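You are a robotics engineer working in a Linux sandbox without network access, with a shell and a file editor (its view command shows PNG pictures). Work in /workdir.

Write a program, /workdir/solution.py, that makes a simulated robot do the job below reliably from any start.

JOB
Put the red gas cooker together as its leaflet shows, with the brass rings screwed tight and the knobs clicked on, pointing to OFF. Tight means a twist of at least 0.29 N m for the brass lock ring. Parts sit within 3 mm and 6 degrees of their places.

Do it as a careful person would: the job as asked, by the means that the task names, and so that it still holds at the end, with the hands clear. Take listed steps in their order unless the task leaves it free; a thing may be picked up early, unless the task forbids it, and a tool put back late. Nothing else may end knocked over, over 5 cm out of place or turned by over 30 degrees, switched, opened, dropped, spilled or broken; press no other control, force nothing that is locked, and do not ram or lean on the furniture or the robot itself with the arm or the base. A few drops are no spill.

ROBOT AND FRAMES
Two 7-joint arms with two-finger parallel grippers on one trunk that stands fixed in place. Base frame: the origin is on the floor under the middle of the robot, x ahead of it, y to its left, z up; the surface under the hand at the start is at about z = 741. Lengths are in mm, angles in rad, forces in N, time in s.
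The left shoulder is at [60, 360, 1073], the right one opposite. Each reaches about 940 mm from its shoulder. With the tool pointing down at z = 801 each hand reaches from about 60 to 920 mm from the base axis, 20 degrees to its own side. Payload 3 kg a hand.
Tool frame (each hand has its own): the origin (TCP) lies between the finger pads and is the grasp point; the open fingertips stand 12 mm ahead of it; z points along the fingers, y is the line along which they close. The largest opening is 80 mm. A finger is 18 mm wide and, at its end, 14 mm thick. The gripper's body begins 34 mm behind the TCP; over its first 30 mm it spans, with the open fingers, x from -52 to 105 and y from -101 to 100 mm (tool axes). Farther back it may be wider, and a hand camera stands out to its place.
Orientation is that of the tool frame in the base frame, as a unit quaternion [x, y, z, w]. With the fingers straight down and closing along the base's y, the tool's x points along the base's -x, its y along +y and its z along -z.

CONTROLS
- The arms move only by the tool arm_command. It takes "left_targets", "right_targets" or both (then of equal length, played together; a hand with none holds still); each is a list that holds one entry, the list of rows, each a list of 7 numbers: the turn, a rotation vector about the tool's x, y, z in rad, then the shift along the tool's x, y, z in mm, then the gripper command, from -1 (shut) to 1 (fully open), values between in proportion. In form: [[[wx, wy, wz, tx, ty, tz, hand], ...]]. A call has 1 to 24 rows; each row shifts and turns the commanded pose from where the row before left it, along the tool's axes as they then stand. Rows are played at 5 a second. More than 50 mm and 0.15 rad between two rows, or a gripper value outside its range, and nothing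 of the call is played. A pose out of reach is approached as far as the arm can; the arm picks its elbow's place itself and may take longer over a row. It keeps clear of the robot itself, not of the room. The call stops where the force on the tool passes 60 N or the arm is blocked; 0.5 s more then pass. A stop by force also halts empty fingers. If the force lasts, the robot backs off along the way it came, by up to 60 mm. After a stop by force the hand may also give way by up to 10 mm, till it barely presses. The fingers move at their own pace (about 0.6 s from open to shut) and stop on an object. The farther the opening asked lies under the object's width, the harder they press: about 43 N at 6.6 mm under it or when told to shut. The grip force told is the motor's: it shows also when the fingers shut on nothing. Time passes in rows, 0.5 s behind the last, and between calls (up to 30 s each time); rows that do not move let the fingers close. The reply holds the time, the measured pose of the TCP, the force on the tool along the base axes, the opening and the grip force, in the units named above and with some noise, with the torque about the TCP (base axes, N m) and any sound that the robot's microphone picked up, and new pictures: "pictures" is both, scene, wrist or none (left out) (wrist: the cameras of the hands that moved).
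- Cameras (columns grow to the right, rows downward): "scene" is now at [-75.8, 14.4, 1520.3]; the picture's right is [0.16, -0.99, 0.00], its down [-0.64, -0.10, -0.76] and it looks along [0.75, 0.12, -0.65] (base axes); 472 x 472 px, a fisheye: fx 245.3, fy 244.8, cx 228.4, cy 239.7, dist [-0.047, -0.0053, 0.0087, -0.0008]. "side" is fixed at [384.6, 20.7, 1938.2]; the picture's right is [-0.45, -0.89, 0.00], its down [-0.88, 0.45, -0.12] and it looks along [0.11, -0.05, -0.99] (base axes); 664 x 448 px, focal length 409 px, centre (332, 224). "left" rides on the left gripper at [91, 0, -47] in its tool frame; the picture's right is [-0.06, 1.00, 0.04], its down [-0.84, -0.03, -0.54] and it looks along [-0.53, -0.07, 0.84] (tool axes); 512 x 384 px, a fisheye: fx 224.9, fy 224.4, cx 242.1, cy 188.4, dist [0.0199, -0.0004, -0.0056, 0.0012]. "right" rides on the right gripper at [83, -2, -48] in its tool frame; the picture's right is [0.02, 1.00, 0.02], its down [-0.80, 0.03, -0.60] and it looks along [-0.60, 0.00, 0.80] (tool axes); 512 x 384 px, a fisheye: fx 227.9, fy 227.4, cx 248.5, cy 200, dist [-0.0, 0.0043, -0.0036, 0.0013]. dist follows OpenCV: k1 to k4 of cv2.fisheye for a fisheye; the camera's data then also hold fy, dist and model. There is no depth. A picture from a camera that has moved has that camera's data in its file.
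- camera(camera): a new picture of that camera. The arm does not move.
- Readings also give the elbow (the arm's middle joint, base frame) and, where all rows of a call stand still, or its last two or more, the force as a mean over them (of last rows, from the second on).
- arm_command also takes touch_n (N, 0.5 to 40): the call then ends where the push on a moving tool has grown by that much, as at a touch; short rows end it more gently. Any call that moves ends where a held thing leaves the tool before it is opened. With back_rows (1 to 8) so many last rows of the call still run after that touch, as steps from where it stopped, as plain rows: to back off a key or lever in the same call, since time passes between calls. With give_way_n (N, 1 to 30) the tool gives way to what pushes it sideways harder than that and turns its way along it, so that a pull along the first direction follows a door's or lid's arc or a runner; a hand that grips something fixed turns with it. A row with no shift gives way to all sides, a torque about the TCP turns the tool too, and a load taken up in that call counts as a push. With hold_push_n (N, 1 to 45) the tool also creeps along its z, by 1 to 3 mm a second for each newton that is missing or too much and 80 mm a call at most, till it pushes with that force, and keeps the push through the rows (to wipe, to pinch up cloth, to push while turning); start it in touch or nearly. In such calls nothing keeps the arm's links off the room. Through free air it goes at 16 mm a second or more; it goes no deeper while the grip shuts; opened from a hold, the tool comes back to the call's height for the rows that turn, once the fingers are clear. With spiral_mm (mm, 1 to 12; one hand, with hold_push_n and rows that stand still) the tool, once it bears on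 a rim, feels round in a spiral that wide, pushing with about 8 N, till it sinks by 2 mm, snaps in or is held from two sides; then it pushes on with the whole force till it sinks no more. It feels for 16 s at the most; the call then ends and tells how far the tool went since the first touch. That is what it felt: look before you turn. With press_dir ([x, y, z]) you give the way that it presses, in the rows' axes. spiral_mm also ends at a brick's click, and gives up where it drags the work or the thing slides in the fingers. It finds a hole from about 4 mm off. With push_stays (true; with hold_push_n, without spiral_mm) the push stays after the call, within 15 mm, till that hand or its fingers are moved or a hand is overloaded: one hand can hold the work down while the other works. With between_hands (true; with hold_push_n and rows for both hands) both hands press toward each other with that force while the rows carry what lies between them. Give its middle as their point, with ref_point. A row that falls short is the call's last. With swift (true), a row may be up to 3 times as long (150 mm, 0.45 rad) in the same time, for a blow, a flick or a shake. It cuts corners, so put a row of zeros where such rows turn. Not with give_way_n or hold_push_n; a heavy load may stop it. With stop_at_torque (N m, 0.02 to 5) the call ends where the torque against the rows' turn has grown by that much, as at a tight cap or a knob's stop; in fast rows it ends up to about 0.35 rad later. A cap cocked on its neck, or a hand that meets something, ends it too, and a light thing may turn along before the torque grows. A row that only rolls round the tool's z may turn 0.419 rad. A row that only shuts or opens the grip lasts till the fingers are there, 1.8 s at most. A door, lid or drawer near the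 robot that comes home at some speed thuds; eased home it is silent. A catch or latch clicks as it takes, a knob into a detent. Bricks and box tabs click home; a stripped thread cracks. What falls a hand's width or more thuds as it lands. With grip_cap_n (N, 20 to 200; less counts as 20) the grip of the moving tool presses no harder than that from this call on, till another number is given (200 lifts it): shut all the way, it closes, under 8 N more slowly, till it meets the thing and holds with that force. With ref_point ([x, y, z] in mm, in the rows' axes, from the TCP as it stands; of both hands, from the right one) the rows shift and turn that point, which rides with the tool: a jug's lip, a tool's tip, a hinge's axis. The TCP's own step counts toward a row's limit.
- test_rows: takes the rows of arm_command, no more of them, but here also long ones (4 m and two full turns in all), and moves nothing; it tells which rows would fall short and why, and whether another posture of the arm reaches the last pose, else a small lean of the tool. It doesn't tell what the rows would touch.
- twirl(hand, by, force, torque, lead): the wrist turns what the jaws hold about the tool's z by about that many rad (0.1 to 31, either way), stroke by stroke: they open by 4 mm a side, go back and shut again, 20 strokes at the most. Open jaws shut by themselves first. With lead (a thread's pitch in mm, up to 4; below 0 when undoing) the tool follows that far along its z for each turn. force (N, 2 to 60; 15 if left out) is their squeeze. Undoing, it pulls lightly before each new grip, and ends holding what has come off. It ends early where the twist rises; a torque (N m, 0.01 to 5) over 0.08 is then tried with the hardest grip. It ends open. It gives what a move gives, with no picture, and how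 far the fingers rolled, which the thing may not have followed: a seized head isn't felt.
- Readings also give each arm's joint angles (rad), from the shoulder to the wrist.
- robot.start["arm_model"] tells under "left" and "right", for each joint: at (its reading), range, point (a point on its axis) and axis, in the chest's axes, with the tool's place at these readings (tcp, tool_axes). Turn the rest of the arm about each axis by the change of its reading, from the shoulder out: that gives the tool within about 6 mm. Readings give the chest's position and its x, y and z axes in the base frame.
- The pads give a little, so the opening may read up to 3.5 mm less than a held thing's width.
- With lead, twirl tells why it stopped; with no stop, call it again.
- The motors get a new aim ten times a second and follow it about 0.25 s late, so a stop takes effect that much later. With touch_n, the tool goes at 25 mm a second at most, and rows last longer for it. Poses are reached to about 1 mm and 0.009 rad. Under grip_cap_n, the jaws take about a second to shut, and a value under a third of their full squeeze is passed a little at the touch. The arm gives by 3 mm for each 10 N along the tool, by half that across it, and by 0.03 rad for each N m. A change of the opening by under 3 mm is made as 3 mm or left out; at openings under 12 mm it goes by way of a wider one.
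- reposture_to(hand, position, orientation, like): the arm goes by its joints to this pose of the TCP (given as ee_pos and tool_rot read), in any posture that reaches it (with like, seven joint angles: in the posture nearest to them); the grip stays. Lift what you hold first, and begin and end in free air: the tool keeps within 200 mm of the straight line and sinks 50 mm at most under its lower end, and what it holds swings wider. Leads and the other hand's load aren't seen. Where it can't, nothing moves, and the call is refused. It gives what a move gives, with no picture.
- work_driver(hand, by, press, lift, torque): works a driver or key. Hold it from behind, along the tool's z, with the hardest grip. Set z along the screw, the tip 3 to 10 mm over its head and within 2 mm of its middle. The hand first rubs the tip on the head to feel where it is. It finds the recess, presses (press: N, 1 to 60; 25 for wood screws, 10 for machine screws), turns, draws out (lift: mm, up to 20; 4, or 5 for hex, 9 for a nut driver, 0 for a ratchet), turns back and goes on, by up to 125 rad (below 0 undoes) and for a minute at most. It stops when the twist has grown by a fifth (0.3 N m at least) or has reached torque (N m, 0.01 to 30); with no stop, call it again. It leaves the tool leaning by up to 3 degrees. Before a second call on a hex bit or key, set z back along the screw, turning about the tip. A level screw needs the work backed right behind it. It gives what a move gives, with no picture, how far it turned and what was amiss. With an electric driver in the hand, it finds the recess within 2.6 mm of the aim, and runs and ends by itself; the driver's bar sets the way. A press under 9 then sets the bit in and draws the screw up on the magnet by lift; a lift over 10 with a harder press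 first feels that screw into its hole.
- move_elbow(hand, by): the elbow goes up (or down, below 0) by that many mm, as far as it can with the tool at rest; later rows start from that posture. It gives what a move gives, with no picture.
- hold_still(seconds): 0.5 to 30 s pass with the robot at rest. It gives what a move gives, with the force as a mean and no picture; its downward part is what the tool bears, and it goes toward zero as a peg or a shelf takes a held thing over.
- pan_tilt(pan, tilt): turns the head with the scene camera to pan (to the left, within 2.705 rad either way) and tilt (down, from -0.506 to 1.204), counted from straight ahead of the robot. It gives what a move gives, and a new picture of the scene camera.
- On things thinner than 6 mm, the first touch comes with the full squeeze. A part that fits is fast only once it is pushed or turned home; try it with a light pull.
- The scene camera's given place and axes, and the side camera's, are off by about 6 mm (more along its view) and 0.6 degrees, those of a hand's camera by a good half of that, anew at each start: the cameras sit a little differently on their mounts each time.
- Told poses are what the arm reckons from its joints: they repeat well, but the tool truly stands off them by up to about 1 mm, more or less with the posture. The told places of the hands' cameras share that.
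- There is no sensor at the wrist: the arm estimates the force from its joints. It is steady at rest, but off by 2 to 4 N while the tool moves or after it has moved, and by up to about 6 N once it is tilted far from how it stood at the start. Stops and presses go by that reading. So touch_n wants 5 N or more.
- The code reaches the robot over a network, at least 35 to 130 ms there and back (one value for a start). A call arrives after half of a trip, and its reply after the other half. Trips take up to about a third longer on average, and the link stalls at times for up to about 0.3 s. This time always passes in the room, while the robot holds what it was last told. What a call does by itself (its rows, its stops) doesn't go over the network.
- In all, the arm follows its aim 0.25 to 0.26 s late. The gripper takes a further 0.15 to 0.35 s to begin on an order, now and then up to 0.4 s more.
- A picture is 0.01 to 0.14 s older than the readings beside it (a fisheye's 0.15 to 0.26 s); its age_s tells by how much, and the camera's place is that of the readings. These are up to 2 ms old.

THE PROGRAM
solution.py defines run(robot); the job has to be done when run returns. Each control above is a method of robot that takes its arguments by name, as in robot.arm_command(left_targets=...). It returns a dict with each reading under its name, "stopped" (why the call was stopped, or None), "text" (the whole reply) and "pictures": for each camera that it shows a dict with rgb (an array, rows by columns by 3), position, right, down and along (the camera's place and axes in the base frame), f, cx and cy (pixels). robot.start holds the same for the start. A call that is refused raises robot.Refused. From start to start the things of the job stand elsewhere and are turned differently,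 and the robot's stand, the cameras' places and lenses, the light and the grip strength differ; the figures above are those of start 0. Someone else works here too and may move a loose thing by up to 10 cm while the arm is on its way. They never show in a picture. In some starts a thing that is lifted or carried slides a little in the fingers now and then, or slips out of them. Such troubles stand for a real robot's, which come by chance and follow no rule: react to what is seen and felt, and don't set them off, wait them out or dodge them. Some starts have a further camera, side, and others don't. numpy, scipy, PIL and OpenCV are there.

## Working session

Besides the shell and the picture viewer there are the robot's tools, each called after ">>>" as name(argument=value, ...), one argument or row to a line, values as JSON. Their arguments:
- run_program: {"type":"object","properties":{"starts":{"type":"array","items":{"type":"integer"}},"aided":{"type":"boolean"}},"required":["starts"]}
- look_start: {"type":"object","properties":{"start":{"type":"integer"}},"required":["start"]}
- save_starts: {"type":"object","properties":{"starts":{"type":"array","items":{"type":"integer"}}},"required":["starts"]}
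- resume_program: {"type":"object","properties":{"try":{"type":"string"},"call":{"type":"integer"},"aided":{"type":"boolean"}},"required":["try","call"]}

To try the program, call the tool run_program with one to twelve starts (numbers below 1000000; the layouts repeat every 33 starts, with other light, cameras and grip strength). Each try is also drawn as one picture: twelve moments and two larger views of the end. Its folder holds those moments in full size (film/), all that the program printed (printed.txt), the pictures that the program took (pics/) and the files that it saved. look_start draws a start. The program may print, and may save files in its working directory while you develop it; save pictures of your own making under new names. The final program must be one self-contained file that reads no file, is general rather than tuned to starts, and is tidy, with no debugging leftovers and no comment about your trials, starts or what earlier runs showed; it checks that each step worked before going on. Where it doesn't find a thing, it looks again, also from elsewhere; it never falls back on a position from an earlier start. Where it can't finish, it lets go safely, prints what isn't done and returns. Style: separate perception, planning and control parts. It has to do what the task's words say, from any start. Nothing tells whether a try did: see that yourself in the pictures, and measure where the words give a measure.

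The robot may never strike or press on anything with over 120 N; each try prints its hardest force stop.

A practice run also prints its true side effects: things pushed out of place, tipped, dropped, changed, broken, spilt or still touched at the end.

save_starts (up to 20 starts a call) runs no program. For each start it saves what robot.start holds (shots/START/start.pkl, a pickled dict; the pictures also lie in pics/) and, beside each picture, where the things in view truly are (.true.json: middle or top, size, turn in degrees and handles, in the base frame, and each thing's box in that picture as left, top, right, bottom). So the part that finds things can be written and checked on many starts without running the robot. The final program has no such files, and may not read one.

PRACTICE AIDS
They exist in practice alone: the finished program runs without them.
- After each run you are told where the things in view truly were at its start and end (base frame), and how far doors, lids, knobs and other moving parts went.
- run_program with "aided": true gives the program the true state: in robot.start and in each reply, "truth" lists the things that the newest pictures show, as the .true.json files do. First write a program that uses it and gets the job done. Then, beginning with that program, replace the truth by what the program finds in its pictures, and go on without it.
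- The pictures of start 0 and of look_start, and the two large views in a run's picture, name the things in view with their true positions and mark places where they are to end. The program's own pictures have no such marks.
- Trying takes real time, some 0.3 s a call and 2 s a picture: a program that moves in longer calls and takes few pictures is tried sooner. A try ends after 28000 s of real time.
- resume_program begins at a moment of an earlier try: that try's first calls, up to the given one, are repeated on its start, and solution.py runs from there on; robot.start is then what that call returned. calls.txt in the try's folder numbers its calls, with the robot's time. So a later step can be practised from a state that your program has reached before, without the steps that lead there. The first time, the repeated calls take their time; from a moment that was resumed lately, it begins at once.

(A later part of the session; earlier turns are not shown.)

```bash
cd /workdir && cat src/d_planning.py src/e_control.py
```

```text
# ======================================================================================================
# Planning
# ======================================================================================================

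SHOULDER = np.array([60.0, 360.0, 1073.0])
UPPER_ARM, FOREARM, HAND_LENGTH, WRIST_OFFSET = 326.0, 393.0, 207.0, 88.0


def shoulder(side):
    return SHOULDER * [1, SIDES[side], 1]


def bearing(side, points):
    """The azimuth of points as seen from a shoulder."""
    way = np.asarray(points)[..., :2] - shoulder(side)[:2]
    return np.degrees(np.arctan2(way[..., 1], way[..., 0]))


def wound(side, tools):
    """The poses with their azimuths wound into the range of that arm's wrist."""
    tools = np.array(tools, float)
    middle = bearing(side, tools) + 135 * SIDES[side]
    tools[..., 3] = middle + wrap(tools[..., 3] - middle)
    return tools


def ramp(value, easy, limit):
    return np.maximum((value - easy) / (limit - easy), 0)


def strain(side, tools):
    """How awkward poses are for an arm: 0 is easy, and from 1 on they are out of its range."""
    along = tool_frame(tools)[..., :3, 2]
    flange = tools[..., :3] - HAND_LENGTH * along
    outward = unit((flange - shoulder(side)) * [1, 1, 0])
    forward = (outward * along).sum(-1)
    wrist = flange - shoulder(side) - WRIST_OFFSET * unit(outward - forward[..., None] * along)
    reach = np.linalg.norm(wrist, axis=-1)
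    at_wrist = np.arccos(np.clip((reach ** 2 + FOREARM ** 2 - UPPER_ARM ** 2) / (2 * reach * FOREARM), -1, 1))
    bend = 78 - np.degrees(at_wrist - np.arcsin(wrist[..., 2] / reach) + np.arctan2(forward, -along[..., 2]))
    twist = SIDES[side] * (tools[..., 3] - bearing(side, flange))
    sideways = np.abs(np.cross(outward, along)[..., 2])
    return np.max([ramp(reach, 660, 714), ramp(reach, 340, 260), ramp(bend, 10, -26), ramp(twist, 5, -18),
                   ramp(twist, 260, 288), ramp(sideways, 0.15, 0.65), ramp(-SIDES[side] * flange[..., 1], 0, 280)], 0)


@dataclass
class Grip:
    tool: np.ndarray                              # the tool's pose in the part's frame
    width: float                                  # of what is between the pads
    opening: float
    cost: float

    def poses(self, side, frame, yaws):
        """The tool's poses for a part that stands at the frame's place with these yaws."""
        frames = motion([[*frame[:3, 3], 0, 0, yaw] for yaw in yaws])
        angles = self.tool[3:] + np.outer(yaws, [1, 0, 0])
        return wound(side, np.c_[apply(frames, [self.tool[:3]])[:, 0], angles])


# The wall of a bowl slopes, so the hand rolls while it takes it up: the fingertips' radius and height, and the roll.
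BOWL_PINCH = [(52.8, 6.6, 14), (52.8, 9, 26), (52.8, 27, 36)]
BOWL_LEVEL = (52.6, 8.3, 40)


def bowl_pose(size, way, radius, height, roll):
    tool = pose([-size * radius, 0, size * height], -90 * way, 0, roll * way)
    return shifted(tool, -FINGERTIP * tool_frame(tool)[:3, 2])


def grips(kind, size):
    """The ways to hold a kind of part."""
    def over(height, lean):
        return height + FINGERTIP * np.cos(np.radians(lean)) + 9 * abs(np.sin(np.radians(lean)))

    if kind is BOWL:
        return [Grip(bowl_pose(size, way, *BOWL_LEVEL), 2.5, 17, 0) for way in (-1, 1)]
    if kind is KNOB:
        by_ridge = [Grip(pose([0, 0, over(14.6 * size + 2, lean)], azimuth, lean), 11.5 * size, 28, lean / 100)
                    for azimuth in (0, 180) for lean in (0, 12, 22, 32)]
        return by_ridge + [Grip(pose([0, 0, over(4, 22)], azimuth, 22), 32 * size, 48, 0.9)
                           for azimuth in (-135, -90, -45, 45, 90, 135)]
    if kind is STAND:
        return [Grip(pose([-43 * size, 0, over(54.5 * size - 6, lean)], azimuth, lean), 6 * size, 26,
                     abs(lean - 22) / 150 + azimuth / 600)
                for azimuth, leans in ((0, (0, 12, 22, 32)), (180, (0, -12, -25))) for lean in leans]
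    width = 2 * size * kind.radius
    heights = {"ring": [4], "spreader": [3, 10], "cover": [2]}[kind.family]
    return [Grip(pose([0, 0, over(height, lean)], 0, lean), width, min(width + 15, 80), (abs(lean - 22) + 3 * height) / 100)
            for height in heights for lean in (0, 12, 22, 30, 38)]


def hull(kind):
    """A part as upright tubes: the foot of each, its inner and outer radius, and its height."""
    if kind is STAND:
        legs = [(*foot, 0, -50, 9, kind.height) for foot in 67 * np.r_[np.eye(2), -np.eye(2)]]
        return legs + [(0, 0, 0, -50, kind.radius, 24), (0, 0, 0, -50, 58, kind.height)]
    return [(0, 0, 0, 53 if kind is BOWL else -50, kind.radius, kind.height)]


class Obstacles:
    """The things that the hand has to keep clear of, as simple shapes."""

    def __init__(self, scene, ignored=()):
        self.scene = scene
        posts = [(*socket, 0, -50, 8, 6) for socket in SOCKETS]
        posts += [(*spindle, 0, -50, 6, SPINDLE_HEIGHT) for spindle in SPINDLES.values()]
        things = [(scene.cooker, posts)] + [(part.frame, hull(part.kind)) for part in scene.parts if part not in ignored]
        self.tubes = [(apply(frame, [tube[:3]])[0], *tube[3:])
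                      for frame, tubes in things for tube in scene.size * np.array(tubes)]
        self.clutter = Plan.STEP * cv2.distanceTransform((~scene.clutter).astype(np.uint8), cv2.DIST_L2, 3).clip(0, 200)

    def to_things(self, points):
        """The distance of each point from the nearest part, post or the leaflet."""
        frame, size = self.scene.leaflet
        x, y, z = np.moveaxis(apply(np.linalg.inv(frame), points), -1, 0)
        depth, half, height = size * LEAFLET_CORNER
        gaps = np.max([(z * depth - x * height) / np.hypot(depth, height), np.abs(y) - half, z - height], 0) - 14
        for foot, inner, outer, height in self.tubes:
            radius = np.hypot(points[..., 0] - foot[0], points[..., 1] - foot[1])
            gaps = np.minimum(gaps, np.maximum(np.maximum(radius - outer, inner - radius), points[..., 2] - foot[2] - height))
        return gaps

    def to_cooker(self, points):
        local = apply(np.linalg.inv(self.scene.cooker), points)
        return np.maximum((np.abs(local[..., :2]) - self.scene.size * COOKER_HALF).max(-1), local[..., 2])

    def to_clutter(self, points):
        cells = (points[..., :2] - Plan.POINTS[0, 0]) / Plan.STEP
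        return np.maximum(sample(self.clutter, cells[..., ::-1]), points[..., 2] - self.scene.table - 45)

    def crowding(self, tools, opening):
        """How near the hand comes to things at these poses: 0 is well clear, and from 1 on it may touch."""
        blocks = hand_blocks(opening)
        pads, rest = (apply(tool_frame(tools), np.concatenate(points)) for points in (blocks[:2], blocks[2:]))
        points = np.concatenate([pads, rest], -2)
        beside_cooker = np.where(self.scene.on_cooker(tools), np.inf, self.to_cooker(pads).min(-1))
        gap = np.min([self.to_things(points).min(-1), self.to_cooker(rest).min(-1), beside_cooker,
                      rest[..., 2].min(-1) - self.scene.table + 4], 0)
        return np.maximum(ramp(gap, 14, 2.5), ramp(self.to_clutter(points).min(-1), 14, -3))


@dataclass
class Transfer:
    """A way to take a part from where it lies to a goal."""
    side: str
    grip: Grip
    pick: np.ndarray
    place: np.ndarray
    cost: float


def bowl_pinch(size, grip, pick):
    """The poses by which a bowl is taken up, from the pose that would hold it level where it lies."""
    bowl = tool_frame(pick) @ np.linalg.inv(tool_frame(grip.tool))
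    steps = [bowl_pose(size, np.sign(grip.tool[5]), *step) for step in BOWL_PINCH]
    return np.array([tool_pose(bowl @ tool_frame(step), pick[3]) for step in steps])


def burden(*measures):
    """A cost from measures that are 0 when all is well and 1 at their limits."""
    return np.where(np.max(measures, 0) < 1, np.sum(np.square(measures), 0), np.inf)


@contextmanager
def supposing(part, frame):
    """Lets a part stand elsewhere for a while, to plan what comes after."""
    true_frame, part.frame = part.frame, frame
    yield
    part.frame = true_frame


class Planner:
    def __init__(self, scene):
        self.scene = scene

    def obstacles(self, part):
        """The obstacles for work on a part: neither it nor what it is stacked on counts."""
        stacked = [other for other in self.scene.parts if other.state == "fitted" and part.kind is not KNOB
                   and other.kind.family in ("ring", "spreader", "cover")]
        return Obstacles(self.scene, [part] + stacked)

    def holds(self, part, side, grip, frame, obstacles, lifting, any_yaw=False):
        """The best few poses, each with its cost, for holding a part that stands at this frame."""
        period = 10 if any_yaw else part.kind.period or 10
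        tools = grip.poses(side, frame, yaw_of(frame) + np.arange(0, 360, period))
        strains = np.maximum(strain(side, tools), strain(side, shifted(tools, 110 * UP)))
        tools, strains = tools[strains < 1], strains[strains < 1]
        if not len(tools):
            return []
        if part.kind is BOWL and (lifting or any_yaw):
            pinches = np.array([bowl_pinch(self.scene.size, grip, tool) for tool in tools])
            strains = np.maximum(strains, strain(side, pinches[:, 0]))
            crowding = np.max([obstacles.crowding(pinches[:, i], opening)
                               for i, opening in enumerate((grip.opening, 3, 3))], 0)
        elif part.kind is BOWL:
            crowding = obstacles.crowding(shifted(tools, 3 * UP), 8)
        else:
            crowding = obstacles.crowding(tools, grip.opening if lifting else grip.width + 10)
        costs = burden(strains, crowding)
        return [(tools[i], costs[i]) for i in np.argsort(costs)[:5:2] if np.isfinite(costs[i])]

    def transfers(self, part, goal, fitting=True):
        """The ways to move a part to a goal, best first."""
        obstacles, found = self.obstacles(part), []
        for side, grip in itertools.product(SIDES, grips(part.kind, self.scene.size)):
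            places = self.holds(part, side, grip, goal, obstacles, False, not fitting)
            picks = self.holds(part, side, grip, part.frame, obstacles, True) if places else []
            for (pick, pick_cost), (place, place_cost) in itertools.product(picks, places):
                cost = grip.cost + pick_cost + place_cost + abs(pick[3] - place[3]) / 1500
                found.append(Transfer(side, grip, pick, place, cost))
        return sorted(found, key=lambda transfer: transfer.cost)

    def first_move(self, places):
        """The part to begin with and the side that it goes to, so that a step's open places are filled most easily."""
        def cost(part, side):
            return min([transfer.cost for transfer in self.transfers(part, self.scene.seat(part.kind, side))] + [5])

        moves = [(part, side) for kind, side in places for part in self.scene.loose(kind)]
        totals = []
        for part, side in moves if len(moves) > 1 else []:
            totals.append(cost(part, side))
            with supposing(part, self.scene.seat(part.kind, side)):
                totals[-1] += 1.01 * sum(cost(*move) for move in moves if move[0] is not part and move[1] != side)
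        return moves[np.argmin(totals) if totals else 0]

    def free_spots(self, part):
        """Places on the bare table between the arms where a part can be set down, roomiest first."""
        scene, obstacles = self.scene, self.obstacles(part)
        spots = lattice(np.arange(400, 681, 20), np.arange(-260, 261, 20), [scene.table])
        room = np.min([obstacles.to_things(spots), obstacles.to_cooker(spots), obstacles.to_clutter(spots)], 0)
        room -= scene.size * part.kind.radius
        worth = np.where(room > 8, np.minimum(room, 45) - 0.08 * np.linalg.norm(spots[:, :2] - [520, 0], axis=1), -np.inf)
        while np.isfinite(worth.max()):
            spot = spots[worth.argmax()]
            yield spot
            worth[np.linalg.norm(spots - spot, axis=1) < 70] = -np.inf

    def relays(self, part, seat):
        """The ways to move a part to a free place from which it can go to its seat, best first."""
        found = []
        for spot in itertools.islice(self.free_spots(part), 4):
            for turn in (0, -40, 40) if part.kind.period else (0,):
                goal = upright(spot, yaw_of(seat) + turn)
                with supposing(part, goal):
                    onward = self.transfers(part, seat)
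                for transfer in self.transfers(part, goal, fitting=False)[:3] if onward else []:
                    transfer.cost += onward[0].cost
                    found.append(transfer)
        return sorted(found, key=lambda transfer: transfer.cost)

    def strokes(self, ring, azimuths):
        """The ways to turn a ring on its tube, best first. Each stroke turns clockwise from pick to place."""
        obstacles, found = self.obstacles(ring), []
        for side, grip in itertools.product(SIDES, grips(RING, self.scene.size)):
            tools = grip.poses(side, self.scene.seat(RING, ring.side), np.arange(0, 360, 5))
            tools = tools[np.argsort(-tools[:, 3])]
            costs = burden(strain(side, tools), 0.9 * obstacles.crowding(tools, grip.width + 10))
            options = []
            for first, count in itertools.product(range(len(tools)), (7, 9, 12, 15, 18, 24, 30)):
                if first + count < len(tools):
                    cost = costs[first:first + count + 1].max() + 15 / count + abs(tools[first, 3] - azimuths[side]) / 1500
                    options.append(Transfer(side, grip, tools[first], tools[first + count], cost))
            found.append(min(options, key=lambda stroke: stroke.cost))
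        return sorted((stroke for stroke in found if np.isfinite(stroke.cost)), key=lambda stroke: stroke.cost)

    def way_over(self, start, goal, hanging):
        """A way from one pose to another that passes over everything, with a load hanging that far down."""
        scene = self.scene
        way = [start, goal]
        for i, end in ((1, start), (-1, goal)):
            behind = (end[:2] - scene.cooker[:2, 3]) @ scene.cooker[:2, 0] - 20
            if behind > 10 and np.linalg.norm(goal[:2] - start[:2]) > 100:
                way.insert(i, shifted(end, -behind * scene.cooker[:3, 0]))
        track = between(way, 30, 360)[:, :2]
        tops = [scene.table + 45] + [scene.cooker[2, 3] + scene.size * TUBE_HEIGHT] * int(scene.on_cooker(track, 170).any())
        tops += [part.frame[2, 3] + scene.size * part.kind.height for part in scene.parts if part.state != "held"
                 and np.linalg.norm(track - part.frame[:2, 3], axis=1).min() < 170 + part.kind.radius]
        hand = np.concatenate(hand_blocks(80))
        dip = max(hanging, *(tool[2] - apply(tool_frame(tool), hand)[:, 2].min() for tool in (start, goal)))
        height = max(tops) + dip + 30
        return [shifted(tool, max(height - tool[2], 0) * UP) for tool in way] + [goal]


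def within_reach(side, tool):
    """The pose, drawn toward the shoulder as far as the arm needs."""
    for _ in range(60):
        if strain(side, tool) < 0.6 or np.linalg.norm(tool[:2] - shoulder(side)[:2]) < 600:
            break
        tool = shifted(tool, 10 * unit((shoulder(side) - tool[:3]) * [1, 1, 0]))
    return tool


def rest_pose(side):
    return pose([430, 480 * SIDES[side], 1060], 180 * SIDES[side])


def survey_poses(side):
    """Poses from which a hand's camera sees its half of the table."""
    sign = SIDES[side]
    return [pose([x, y * sign, 1030], azimuth * sign)
            for x, y, azimuth in ((470, 400, 180), (470, 100, 180), (720, 120, 170), (760, 380, 180))]


def calibration_poses(side, cooker):
    """Poses from which a hand's camera sees the cooker's top from three sides."""
    sign = SIDES[side]
    spot = apply(cooker, [[-15, 30 * sign, 0]])[0]
    back = unit((shoulder(side) - spot) * [1, 1, 0])
    return [within_reach(side, pose(spot + height * UP + retreat * back, bearing(side, spot) + turn * sign, lean))
            for turn, lean, height, retreat in ((180, 0, 150, 0), (90, 0, 150, 0), (15, 30, 135, 70))]


def feeling_pose(cooker):
    """A hand, and its pose with the fingertips on a bare spot of the cooker's top."""
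    poses = {side: pose(apply(cooker, [[-70, 120 * sign, FINGERTIP]])[0], 150 * sign) for side, sign in SIDES.items()}
    return min(poses.items(), key=lambda entry: np.linalg.norm(entry[1][:3] - shoulder(entry[0])))


# ======================================================================================================
# Control
# ======================================================================================================

SOFT_GRIP, FULL_GRIP = 26, 200
TOUCH = 8


class Trouble(Exception):
    """Something did not go as it should."""


class Arm:
    """One arm with its hand and camera. aim is the pose that it was last told."""

    def __init__(self, robot, side):
        self.robot, self.side, self.reply = robot, side, robot.start
        self.opening = 80.0
        self.heard = ""
        self.aim = self.wound_pose()

    def read(self, name):
        return np.array(self.reply[f"{self.side}_{name}"], float)

    def frame(self):
        return motion(np.r_[self.read("ee_pos"), Rotation.from_quat(self.read("tool_rot")).as_rotvec(degrees=True)])

    def pose(self):
        return tool_pose(self.frame(), self.aim[3])

    def wound_pose(self):
        joints = np.degrees(self.read("joint angles"))
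        return tool_pose(self.frame(), SIDES[self.side] * (180 + joints[6] - joints[0] - joints[2]))

    def width(self):
        return float(self.read("grip_width"))

    def rows(self, way, step, turn):
        frames = tool_frame(between([self.aim, *way], step, turn))
        steps = np.linalg.inv(frames[:-1]) @ frames[1:]
        turns = Rotation.from_matrix(steps[:, :3, :3]).as_rotvec()
        return np.c_[turns, steps[:, :3, 3], np.full(len(steps), self.opening / 40 - 1)].tolist()

    def reaches(self, *way):
        turning = np.abs(np.diff([self.aim, *way], axis=0))[:, 3:].sum()
        rows = self.rows(way, 1000, max(20, turning / (23 - len(way))))
        try:
            return "every row is in reach" in self.robot.test_rows(**{self.side + "_targets": [rows]})["text"]
        except self.robot.Refused:
            return False

    def move(self, *way, step=40, turn=8, **options):
        """Moves along the way. Gives the reason if the robot stopped early."""
        rows = self.rows(way, step, turn)
        for first in range(0, len(rows), 24):
            self.reply = self.robot.arm_command(**{self.side + "_targets": [rows[first:first + 24]]}, **options)
            self.heard += " ".join(line for line in self.reply["text"].splitlines() if line.startswith("heard"))
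            if self.reply["stopped"]:
                break
        self.aim = between([self.aim, *way], step, turn)[min(first + 12, len(rows))] if self.reply["stopped"] else way[-1]
        if self.reply["stopped"]:
            self.aim = self.pose()
        return self.reply["stopped"]

    def travel(self, *way, **options):
        """Moves through free air and comes to rest. The next move makes up for what this one missed by."""
        for _ in range(2):
            stopped = self.move(*way, way[-1], **options)
            if stopped:
                raise Trouble(f"the {self.side} arm was stopped: {stopped}")
            self.aim, way = self.pose(), way[-1:]
            if np.abs(self.aim - way[0]).max() < 4:
                return
        raise Trouble(f"the {self.side} arm fell short of a pose")

    def feel(self, *way, step=2.5, force=TOUCH):
        """Moves slowly till the end of the way or a touch. Gives how far over the end it stopped."""
        self.move(*way, step=step, touch_n=force)
        return self.pose()[2] - way[-1][2]

    def grip(self, opening, force=FULL_GRIP):
        self.opening = min(opening, 80)
        self.move(self.aim, grip_cap_n=force)

    def shot(self):
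        picture = self.robot.camera(camera=self.side)["pictures"][self.side]
        return Shot(self.side, picture, self.frame(), self.width())

    def straighten(self):
        """Brings the elbow back over the line from the shoulder to the hand, if it has swung far aside."""
        joints = self.read("joint angles")
        if abs(joints[2]) > 0.7 or abs(joints[4]) > 0.5:
            swing = SIDES[self.side] * np.radians(bearing(self.side, self.aim))
            like = [swing, joints[1], 0, joints[3], 0, 1.1, swing + np.radians(SIDES[self.side] * self.aim[3] - 180)]
            with suppress(self.robot.Refused):
                self.reply = self.robot.reposture_to(hand=self.side, position=self.read("ee_pos").tolist(),
                                                     orientation=self.read("tool_rot").tolist(), like=[*map(float, like)])
            self.aim = self.wound_pose()
```

```bash
cd /workdir && cat src/f_job.py dev/log.py dev/data.py dev/build.py dev/ed.py
```

```text
class Job:
    ATTEMPTS = 4
    # How far over its seat a part first meets what it goes onto.
    ENTRY = {"bowl": 30, "ring": 27.5, "spreader": 9.5, "cover": 6, "knob": 10, "stand": 6}
    # How far over its seat it may stop when it is lowered: a ring stops on its thread, a knob on its catch.
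    STOP = {"bowl": 9, "ring": 13, "spreader": 4, "cover": 3, "knob": 6.5, "stand": 3}
    PITCH, SNUG, TIGHT, TURNING_GRIP, BEARING = 2.0, 0.36, (0.52, 0.52, 0.45, 0.4, 0.4, 0.36), 40, 7
    KNOB_PUSH = 47

    def __init__(self, robot):
        self.robot = robot
        self.arms = {side: Arm(robot, side) for side in SIDES}
        self.arm = self.load = None
        self.scene = self.planner = None
        self.done = []

    # ---- moving about

    def go(self, goal, hanging=0.0, **options):
        """Takes the working hand to a pose, over everything that is in between."""
        way = self.planner.way_over(self.arm.aim, goal, hanging) if self.planner else [goal]
        self.arm.travel(*way, **options)

    def use(self, side):
        """Makes this hand the working one; the other one goes to rest first."""
        if self.arm and self.arm.side != side:
            self.rest()
        self.arm = self.arms[side]
        return self.arm

    def rest(self):
        self.go(rest_pose(self.arm.side))
        self.arm.straighten()

    def first_reachable(self, transfers):
        """The first of the transfers that the robot confirms its arm can go through."""
        failed = []
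        for transfer in transfers:
            ends = np.r_[transfer.pick, transfer.place, 100 * SIDES[transfer.side]]
            if len(failed) < 12 and all(np.abs(ends - other).max() > 15 for other in failed):
                way = [shifted(tool, height * UP) for tool in (transfer.pick, transfer.place) for height in (80, 0, 80)]
                if self.use(transfer.side).reaches(*way):
                    return transfer
                failed.append(ends)
        return None

    # ---- looking

    def shots_from(self, side, poses):
        shots = []
        for tool in poses:
            self.use(side).opening = 80
            self.go(tool)
            shots.append(self.arm.shot())
        return shots

    def survey(self, shift=(0, 0, 0)):
        return [shot for side in SIDES
                for shot in self.shots_from(side, [shifted(tool, shift) for tool in survey_poses(side)])]

    def feel_cooker(self, cooker):
        """The height of the cooker's top."""
        side, tool = feeling_pose(cooker)
        arm = self.use(side)
        arm.opening = 0
        arm.travel(shifted(tool, 140 * UP), shifted(tool, 35 * UP))
        top = cooker[2, 3] - 35 + arm.feel(shifted(tool, -35 * UP), step=3)
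        arm.travel(shifted(tool, 140 * UP))
        if top < cooker[2, 3] - 32:
            raise Trouble("the cooker's top was not felt")
        return top

    def learn_scene(self, shift):
        """Finds the cooker, measures it and the cameras' mounts, and finds the parts."""
        shots = self.survey(shift)
        spotted = spot_cooker([View(shot) for shot in shots], ROUGH_TABLE + COOKER_HEIGHT)
        if spotted is None:
            raise Trouble("the cooker was not found")
        cooker, size = spotted
        close = []
        for side in reversed(SIDES):
            close += self.shots_from(side, calibration_poses(side, cooker))
            if side == feeling_pose(cooker)[0]:
                cooker[2, 3] = self.feel_cooker(cooker)
        cooker, size, mounts, quality = calibrate([View(shot) for shot in shots + close], cooker, size)
        if quality < 0.6:
            raise Trouble("the cooker could not be measured")
        self.scene = Scene(cooker, size, mounts)
        self.take_stock(shots)
        self.planner = Planner(self.scene)

    def take_stock(self, shots):
        views = [self.scene.view(shot) for shot in shots]
        self.scene.take_stock(views)
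        self.scene.map_surroundings(views)

    # ---- handling parts

    def pick(self, part, transfer):
        """Looks at the part from close by, takes it and lifts it a little."""
        scene, grip, arm = self.scene, transfer.grip, self.use(transfer.side)
        on_part = np.linalg.inv(part.frame) @ tool_frame(transfer.pick)
        arm.opening = max(grip.opening, 50)
        first = bowl_pinch(scene.size, grip, transfer.pick)[0] if part.kind is BOWL else transfer.pick
        self.go(shifted(first, 55 * UP))
        shot = arm.shot()
        if not scene.update_part(shot, part):
            scene.parts.remove(part)
            scene.take_stock([scene.view(shot)])
            raise Trouble(f"the {part.kind.name} is not where it was")
        goal = tool_pose(part.frame @ on_part, transfer.pick[3])
        way = bowl_pinch(scene.size, grip, goal) if part.kind is BOWL else [goal]
        clear = part.frame[2, 3] + scene.size * part.kind.height + 21 - way[0][2]
        arm.opening = grip.opening
        arm.travel(shifted(way[0], (clear + 10) * UP), shifted(way[0], clear * UP), step=8)
        short = arm.feel(shifted(way[0], (clear - 3) * UP), way[0], step=3.5)
        if short > 4:
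            raise Trouble(f"the fingers met something over the {part.kind.name}")
        if arm.reply["stopped"]:
            arm.move(shifted(arm.aim, 1.5 * UP))
        arm.grip(0, SOFT_GRIP)
        if not -5 < arm.width() - grip.width < 4 + 8 * (part.kind is BOWL):
            raise Trouble(f"the fingers missed the {part.kind.name}")
        part.state = "held"
        self.load = part, Transfer(arm.side, grip, goal, goal, 0)
        if part.kind is BOWL:
            arm.move(way[1], turn=2.3)
            arm.move(way[2], step=3)
        arm.grip(0, FULL_GRIP)
        arm.travel(shifted(arm.aim, 30 * UP), step=10)

    def carry(self, part, transfer, goal_of, look_heights):
        """Carries the held part over a goal, looking as it comes down. Gives the tool's pose at the goal."""
        scene, arm = self.scene, self.arm
        meant = np.linalg.inv(tool_frame(transfer.grip.tool))
        turn = np.linalg.inv(goal_of()) @ tool_frame(transfer.place) @ meant
        goal = transfer.place
        self.go(shifted(goal, look_heights[0] * UP), transfer.grip.tool[2], step=30)
        for height in look_heights:
            if height != look_heights[0]:
                arm.travel(shifted(goal, (height + 8) * UP), shifted(goal, height * UP), step=10)
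            shot = arm.shot()
            held = scene.held_frame(shot, part.kind, meant)
            if held is None:
                raise Trouble(f"the {part.kind.name} does not show in the hand")
            if scene.on_cooker(goal) and not scene.update_cooker(shot, (part.kind, shot.tool @ held)):
                raise Trouble("the cooker is not where it was")
            goal = tool_pose(goal_of() @ turn @ np.linalg.inv(held), goal[3])
        return goal

    def release(self, part, grip):
        """Opens the fingers and draws them away from the part."""
        arm = self.arm
        if part.kind is BOWL:
            arm.move(shifted(arm.pose(), 4.5 * UP))
        arm.grip(grip.width + 10)
        self.load = None
        away = -25 * arm.frame()[:3, 2] if part.kind is BOWL else 25 * UP
        arm.travel(shifted(arm.aim, away), step=8)
        arm.opening = 80
        arm.travel(shifted(arm.aim, 30 * UP), step=6)

    def click_on(self):
        """Pushes the held knob down till its catch is heard."""
        arm = self.arm
        for _ in range(10):
            if "snap" in arm.heard or "click" in arm.heard:
                arm.move(shifted(arm.pose(), -2 * UP))
                return
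            if arm.read("ft_force")[2] > self.KNOB_PUSH:
                break
            arm.move(shifted(arm.aim, -4 * UP), step=2)
        raise Trouble("the knob did not click on")

    def place(self, part, side, transfer):
        """Sets the held part on its seat, lets go and checks how it sits."""
        scene, arm, kind = self.scene, self.arm, part.kind
        entry = scene.size * self.ENTRY[kind.family]
        goal = self.carry(part, transfer, lambda: scene.seat(kind, side), (entry + 50, entry + 14))
        arm.heard = ""
        arm.travel(shifted(goal, (entry + 10) * UP), shifted(goal, (entry + 5) * UP), step=3)
        short = arm.feel(shifted(goal, (entry + 3) * UP), shifted(goal, -2 * UP)) - 2
        if short > scene.size * self.STOP[kind.family]:
            raise Trouble(f"the {kind.name} stopped {short:.0f} mm over its seat")
        if kind is KNOB:
            self.click_on()
        part.state, part.side, part.frame = "fitted", side, scene.seat(kind, side)
        self.release(part, transfer.grip)
        part.frame = part.frame @ upright([0, 0, short * (kind is RING)])

    def finish(self, part):
        """Tightens a part that lies on its seat, if it is a ring, and checks how it sits."""
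        scene, kind = self.scene, part.kind
        if kind is RING:
            self.tighten(part)
        shot = self.arm.shot()
        scene.update_cooker(shot)
        frame = scene.frame_at_seat(shot, kind, part.side)
        if frame is None:
            scene.parts.remove(part)
            raise Trouble(f"the {kind.name} does not show on its seat")
        part.frame = frame
        self.done.append((kind, part.side))

    def tighten(self, ring):
        """Screws a ring down, stroke by stroke, till it is tight."""
        scene = self.scene
        stroke = self.first_reachable(self.planner.strokes(ring, {side: arm.aim[3] for side, arm in self.arms.items()}))
        if stroke is None:
            raise Trouble("no hand can turn the lock ring")
        arm, sweep = self.arm, stroke.pick[3] - stroke.place[3]
        height = ring.frame[2, 3] - scene.seat(RING, ring.side)[2, 3]
        arm.opening = stroke.grip.opening
        self.go(shifted(stroke.pick, 45 * UP))
        on_cooker = np.linalg.inv(scene.cooker) @ tool_frame(stroke.pick)
        scene.update_cooker(arm.shot())
        first = tool_pose(scene.cooker @ on_cooker, stroke.pick[3])
        arm.travel(shifted(first, (height + 16) * UP), step=10)
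        if arm.feel(shifted(first, height * UP), step=4) > 4:
            raise Trouble("the fingers met something over the lock ring")
        snug, torques = False, list(self.TIGHT)
        while torques and height > -3 * self.PITCH:
            start = shifted(first, max(height, 0) * UP)
            arm.travel(start)
            arm.grip(0, self.TURNING_GRIP)
            if abs(arm.width() - stroke.grip.width) > 5:
                raise Trouble("the fingers missed the lock ring")
            if snug and self.turn(35, 1.5, torques.pop(0)):
                return self.release(ring, stroke.grip)
            late = height < 1.1 * self.PITCH
            snug = not snug and self.turn(min(sweep, 90) if late else sweep, 4 if late else 8, self.SNUG)
            height += self.PITCH * (arm.aim[3] - start[3]) / 360
            arm.grip(stroke.grip.width + 10)
        raise Trouble("the lock ring does not get tight")

    def turn(self, angle, pace, torque):
        """Turns the held ring clockwise, bearing on it so that the cooker does not turn along.

        Tells whether the twist grew by that torque.
        """
        arm, start = self.arm, self.arm.aim
        arm.move(shifted(start, -self.BEARING * UP), step=3)
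        stopped = arm.move(arm.aim - [0, 0, self.PITCH * angle / 360, angle, 0, 0], turn=pace, stop_at_torque=torque)
        if stopped and "torque" not in stopped:
            raise Trouble(f"the lock ring could not be turned: {stopped}")
        if not stopped:
            arm.move(shifted(arm.aim, self.BEARING * UP))
        return bool(stopped)

    # ---- the job

    def fit_one(self, places):
        """Fits one of the parts that a step still lacks."""
        scene, planner = self.scene, self.planner
        for part in scene.parts:
            if (part.kind, part.side) in places:
                return self.finish(part)
        if any(not scene.loose(kind) for kind, _ in places):
            self.take_stock(self.survey())
        if not any(scene.loose(kind) for kind, _ in places):
            raise Trouble(f"the {places[0][0].name} was not found")
        part, side = planner.first_move(places)
        seat = scene.seat(part.kind, side)
        transfer = self.first_reachable(planner.transfers(part, seat))
        if transfer:
            self.pick(part, transfer)
            self.place(part, side, transfer)
            return self.finish(part)
        transfer = self.first_reachable(planner.relays(part, seat))
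        if transfer is None:
            raise Trouble(f"no hand can take the {part.kind.name}")
        self.pick(part, transfer)
        self.set_down(part, transfer)

    def set_down(self, part, transfer):
        spot = tool_frame(transfer.place) @ np.linalg.inv(tool_frame(transfer.grip.tool))
        goal = self.carry(part, transfer, lambda: spot, (30,))
        self.arm.feel(shifted(goal, 15 * UP), shifted(goal, -1 * UP))
        part.state, part.frame = "loose", spot
        self.release(part, transfer.grip)

    def free_hand(self):
        """After a trouble: puts back what the working hand holds, or notes that it is lost, and clears the hand."""
        arm = self.arm
        arm.aim = arm.pose()
        if self.load and arm.width() > 0.4:
            with suppress(Trouble):
                arm.travel(shifted(arm.aim, 40 * UP), step=8)
                return self.set_down(*self.load)
        if self.load:
            self.scene.parts.remove(self.load[0])
            self.load = None
        arm.grip(arm.width() + 12 * (arm.opening == 0))
        arm.move(shifted(arm.aim, 50 * UP), step=8)

    def assemble(self):
        for side in SIDES:
            self.use(side)
        self.learn_scene((0, 0, 0))
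        for step in STEPS:
            for _ in range(2 + self.ATTEMPTS):
                places = [place for place in step if place not in self.done]
                if not places:
                    break
                try:
                    self.fit_one(places)
                except Trouble:
                    self.free_hand()
            else:
                break
        self.rest()
        print("not done:", [(kind.name, side) for kind, side in PLACES if (kind, side) not in self.done])


def run(robot):
    Job(robot).assemble()
import pickle, time
np.set_printoptions(suppress=True, linewidth=250, precision=1, floatmode="maxprec")
_G = {"n": 0, "truth": [], "job": None}
def _f(v): return "[" + " ".join(f"{x:.1f}" for x in np.ravel(v)) + "]"
def _x(F): return _f(np.r_[F[:3, 3], Rotation.from_matrix(F[:3, :3]).as_rotvec(degrees=True)])
def _wrap(cls, name, after, before=None):
    old = getattr(cls, name)
    def new(self, *a, **k):
        pre = before(self, *a, **k) if before else None
        out = old(self, *a, **k)
        after(self, out, pre, *a, **k)
        return out
    setattr(cls, name, new)
def _true(name, p):
    T = [t for t in _G["truth"] if t["name"].endswith(name)]
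    if not T: return ""
    t = min(T, key=lambda t: np.linalg.norm(np.array(t["centre"]) - p[:3]))
    return f"TRUE d{_f(np.r_[t['centre'][:2], t['foot_top_z'][0]] - p[:3])} yaw {t['yaw'] + 90} tilt {t['tilt']}"
def _moved(self, out, pre, *way, **k):
    e = self.pose() - way[-1]
    extra = self.reply["text"].split("head pan")[-1].split("\n", 1)[1:]
    extra = [l for l in "".join(extra).splitlines() if not l.startswith("stops so far")]
    print(f"   {self.reply['clock']:.1f} {self.side[0]} to {_f(way[-1])} e {_f(e)} F {_f(self.read('ft_force'))} Tz {self.read('torque')[2]} w {self.width()}/{self.opening:.0f}",
          {x: k[x] for x in k if x not in ("step", "turn")} or "", "q" + _f(self.read("joint angles")) if not k else "", "|".join(extra)[:160])
_wrap(Arm, "move", _moved)
class _Spy:
    def __init__(s, r): s.r = r
    def __getattr__(s, n): return getattr(s.r, n)
    def test_rows(s, **k):
        r = s.r.test_rows(**k); _G["test"] = f"{len(list(k.values())[0][0])} rows " + r["text"]; return r
_wrap(Arm, "reaches", lambda self, out, pre, *way: out or print("  UNREACHABLE", self.side, _f(way[1]), _f(way[-2]), _G["test"].replace("\n", "|")[:400]))
def _shot(self):
    r = self.robot.camera(camera=self.side); _G["truth"] = r.get("truth", []); _G["n"] += 1
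    shot = Shot(self.side, r["pictures"][self.side], self.frame(), self.width())
    sc = _G["job"].scene
    state = sc and dict(cooker=sc.cooker, size=sc.size, mounts=sc.mounts, leaflet=sc.leaflet, parts=[(p.kind.name, p.frame, p.state, p.side) for p in sc.parts])
    pickle.dump(dict(shot=(shot.side, {**shot.picture, "rgb": cv2.imencode(".png", np.asarray(shot.picture["rgb"]))[1]}, shot.tool, shot.opening), truth=_G["truth"], scene=state), open(f"s{_G['n']:03d}.pkl", "wb"))
    print("   shot", _G["n"])
    return shot
Arm.shot = _shot
_track = track
def track(*a, **k):
    out = _track(*a, **k); _G.setdefault("q", []).append(round(out[1], 2)); return out
def _q0(): _G["q"] = []
_wrap(Scene, "update_part", lambda s, out, pre, shot, part: print("  PART", part.kind.name, out, _G["q"], _x(np.linalg.inv(pre) @ part.frame), round(yaw_of(part.frame), 1), _true(part.kind.name, part.frame[:3, 3])), lambda s, shot, part: _q0() or part.frame)
_wrap(Scene, "update_cooker", lambda s, out, pre, *a, **k: print("  COOKER", out, _G["q"], _x(np.linalg.inv(pre) @ s.cooker)), lambda s, *a, **k: _q0() or s.cooker)
_wrap(Scene, "held_frame", lambda s, out, pre, shot, kind, exp, *a: print("  HELD", _G["q"], out is not None and _x(np.linalg.inv(exp) @ out) + f" tilt {tilt_of(shot.tool @ out):.1f}", _true(kind.name, (shot.tool @ (exp if out is None else out))[:3, 3])), lambda *a: _q0())
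_wrap(Scene, "frame_at_seat", lambda s, out, pre, shot, kind, side: print("  SEAT", kind.name, side, _G["q"], out is not None and _x(np.linalg.inv(s.seat(kind, side)) @ out), _true(kind.name, s.seat(kind, side)[:3, 3])), lambda *a: _q0())
_wrap(Scene, "take_stock", lambda s, out, pre, *a, **k: print("  STOCK missing", [k.name for k in s.missing().elements()], "size", round(s.size, 3), _x(s.cooker)))
_wrap(Job, "pick", lambda *a: None, lambda s, part, t: print("PICK", part.kind.name, t.side, _f(t.pick), _f(t.place), round(t.cost, 2), "t", max(a.reply["clock"] for a in s.arms.values())))
_wrap(Job, "__init__", lambda s, *a: _G.update(job=s))
_wrap(Trouble, "__init__", lambda s, out, pre, *a: print("TROUBLE", *a))

import builtins
_log = open("log.txt", "w")
def print(*a):
    builtins.print(*a, file=_log, flush=True)
_run = run
def run(robot):
    import traceback
    try: _run(_Spy(robot))
    except Exception: print("CRASH", traceback.format_exc())
    builtins.print("".join(l[:110] for l in open("log.txt") if l.startswith(("TROUBLE", "CRASH", "not done", "Not done")))[-500:])
import pickle,glob,sys; sys.path.insert(0,'/workdir')
from camlib import *
def data(s): return pickle.load(open(sorted(glob.glob(f'/workdir/runs/*_start{s}/data.pkl'))[-1],'rb'))
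import sol as S, time
np.set_printoptions(suppress=True,linewidth=200)
def shots(D,key): return [S.Shot(h,p,S.tool_frame(q),80) for h,p,q in D[key]]
def truths(D,name): return [t for t in D['truth'] if t['name'].endswith(name)]
def draw(v,items,f=2,mask=True):
    im=gam(np.asarray(v.lens['rgb']),0.7).copy()
    im=cv2.resize(im,None,fx=f,fy=f,interpolation=cv2.INTER_CUBIC)
    if mask:
        cs=cv2.findContours(cv2.resize(v.clear,None,fx=f,fy=f,interpolation=0),cv2.RETR_LIST,cv2.CHAIN_APPROX_NONE)[0]; cv2.drawContours(im,cs,-1,(0,255,255),1)
    for o,F in items:
        px,n,fa,sh=v.trace(o,v.from_base@F)
        for u in px[sh]: cv2.circle(im,(int(round((u[0]+.5)*f-.5)),int(round((u[1]+.5)*f-.5))),1 if f>=2 else 0,(0,255,0),-1)
    return im
KINDS={k.name:k for k,_ in S.PLACES}
def rec(run,n):
    d=pickle.load(open(f'/workdir/runs/{run}/s{n:03d}.pkl','rb')); h,p,T,o=d['shot']; p['rgb']=cv2.imdecode(p['rgb'],1); st=d['scene']; sc=None
    if st:
        sc=S.Scene(st['cooker'],st['size'],st['mounts']); sc.leaflet=st['leaflet']; sc.parts=[S.Part(KINDS[a],b,c,e) for a,b,c,e in st['parts']]
    return S.Shot(h,p,T,o),sc,d['truth']
def events(pattern,tag):
    for f in sorted(glob.glob(f'/workdir/runs/{pattern}/log.txt')):
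        n=0; pick=''
        for l in open(f):
            if l.startswith('   shot'): n=int(l.split()[1])
            if l.startswith('PICK'): pick=l
            if l.strip().startswith(tag): yield f.split('/')[-2],n,pick,l
def true_of(T,name,p):
    T=[t for t in T if t['name'].endswith(name)]
    return min(T,key=lambda t:np.linalg.norm(np.array(t['centre'])-p[:3])) if T else None
import glob,sys
src=''.join(open(f).read() for f in sorted(glob.glob('/workdir/src/[a-z]_*.py')))
open('/workdir/sol.py','w').write(src.rstrip()+'\n')
open('/workdir/solution.py','w').write(src.rstrip()+'\n'+''.join('\n\n'+open('/workdir/dev/'+f+'.py').read() for f in sys.argv[1:]))
def edit(f,*pairs):
    f='/workdir/src/'+f if '/' not in f else f
    s=open(f).read()
    for a,b in pairs:
        assert s.count(a)==1,(s.count(a),a)
        s=s.replace(a,b)
    open(f,'w').write(s)
def swap(f,start,end,new):
    f='/workdir/src/'+f if '/' not in f else f
    s=open(f).read(); assert s.count(start)==1,(s.count(start),start); a=s.index(start); b=s.index(end,a+1) if end else len(s)
    open(f,'w').write(s[:a]+new+s[b:])
```

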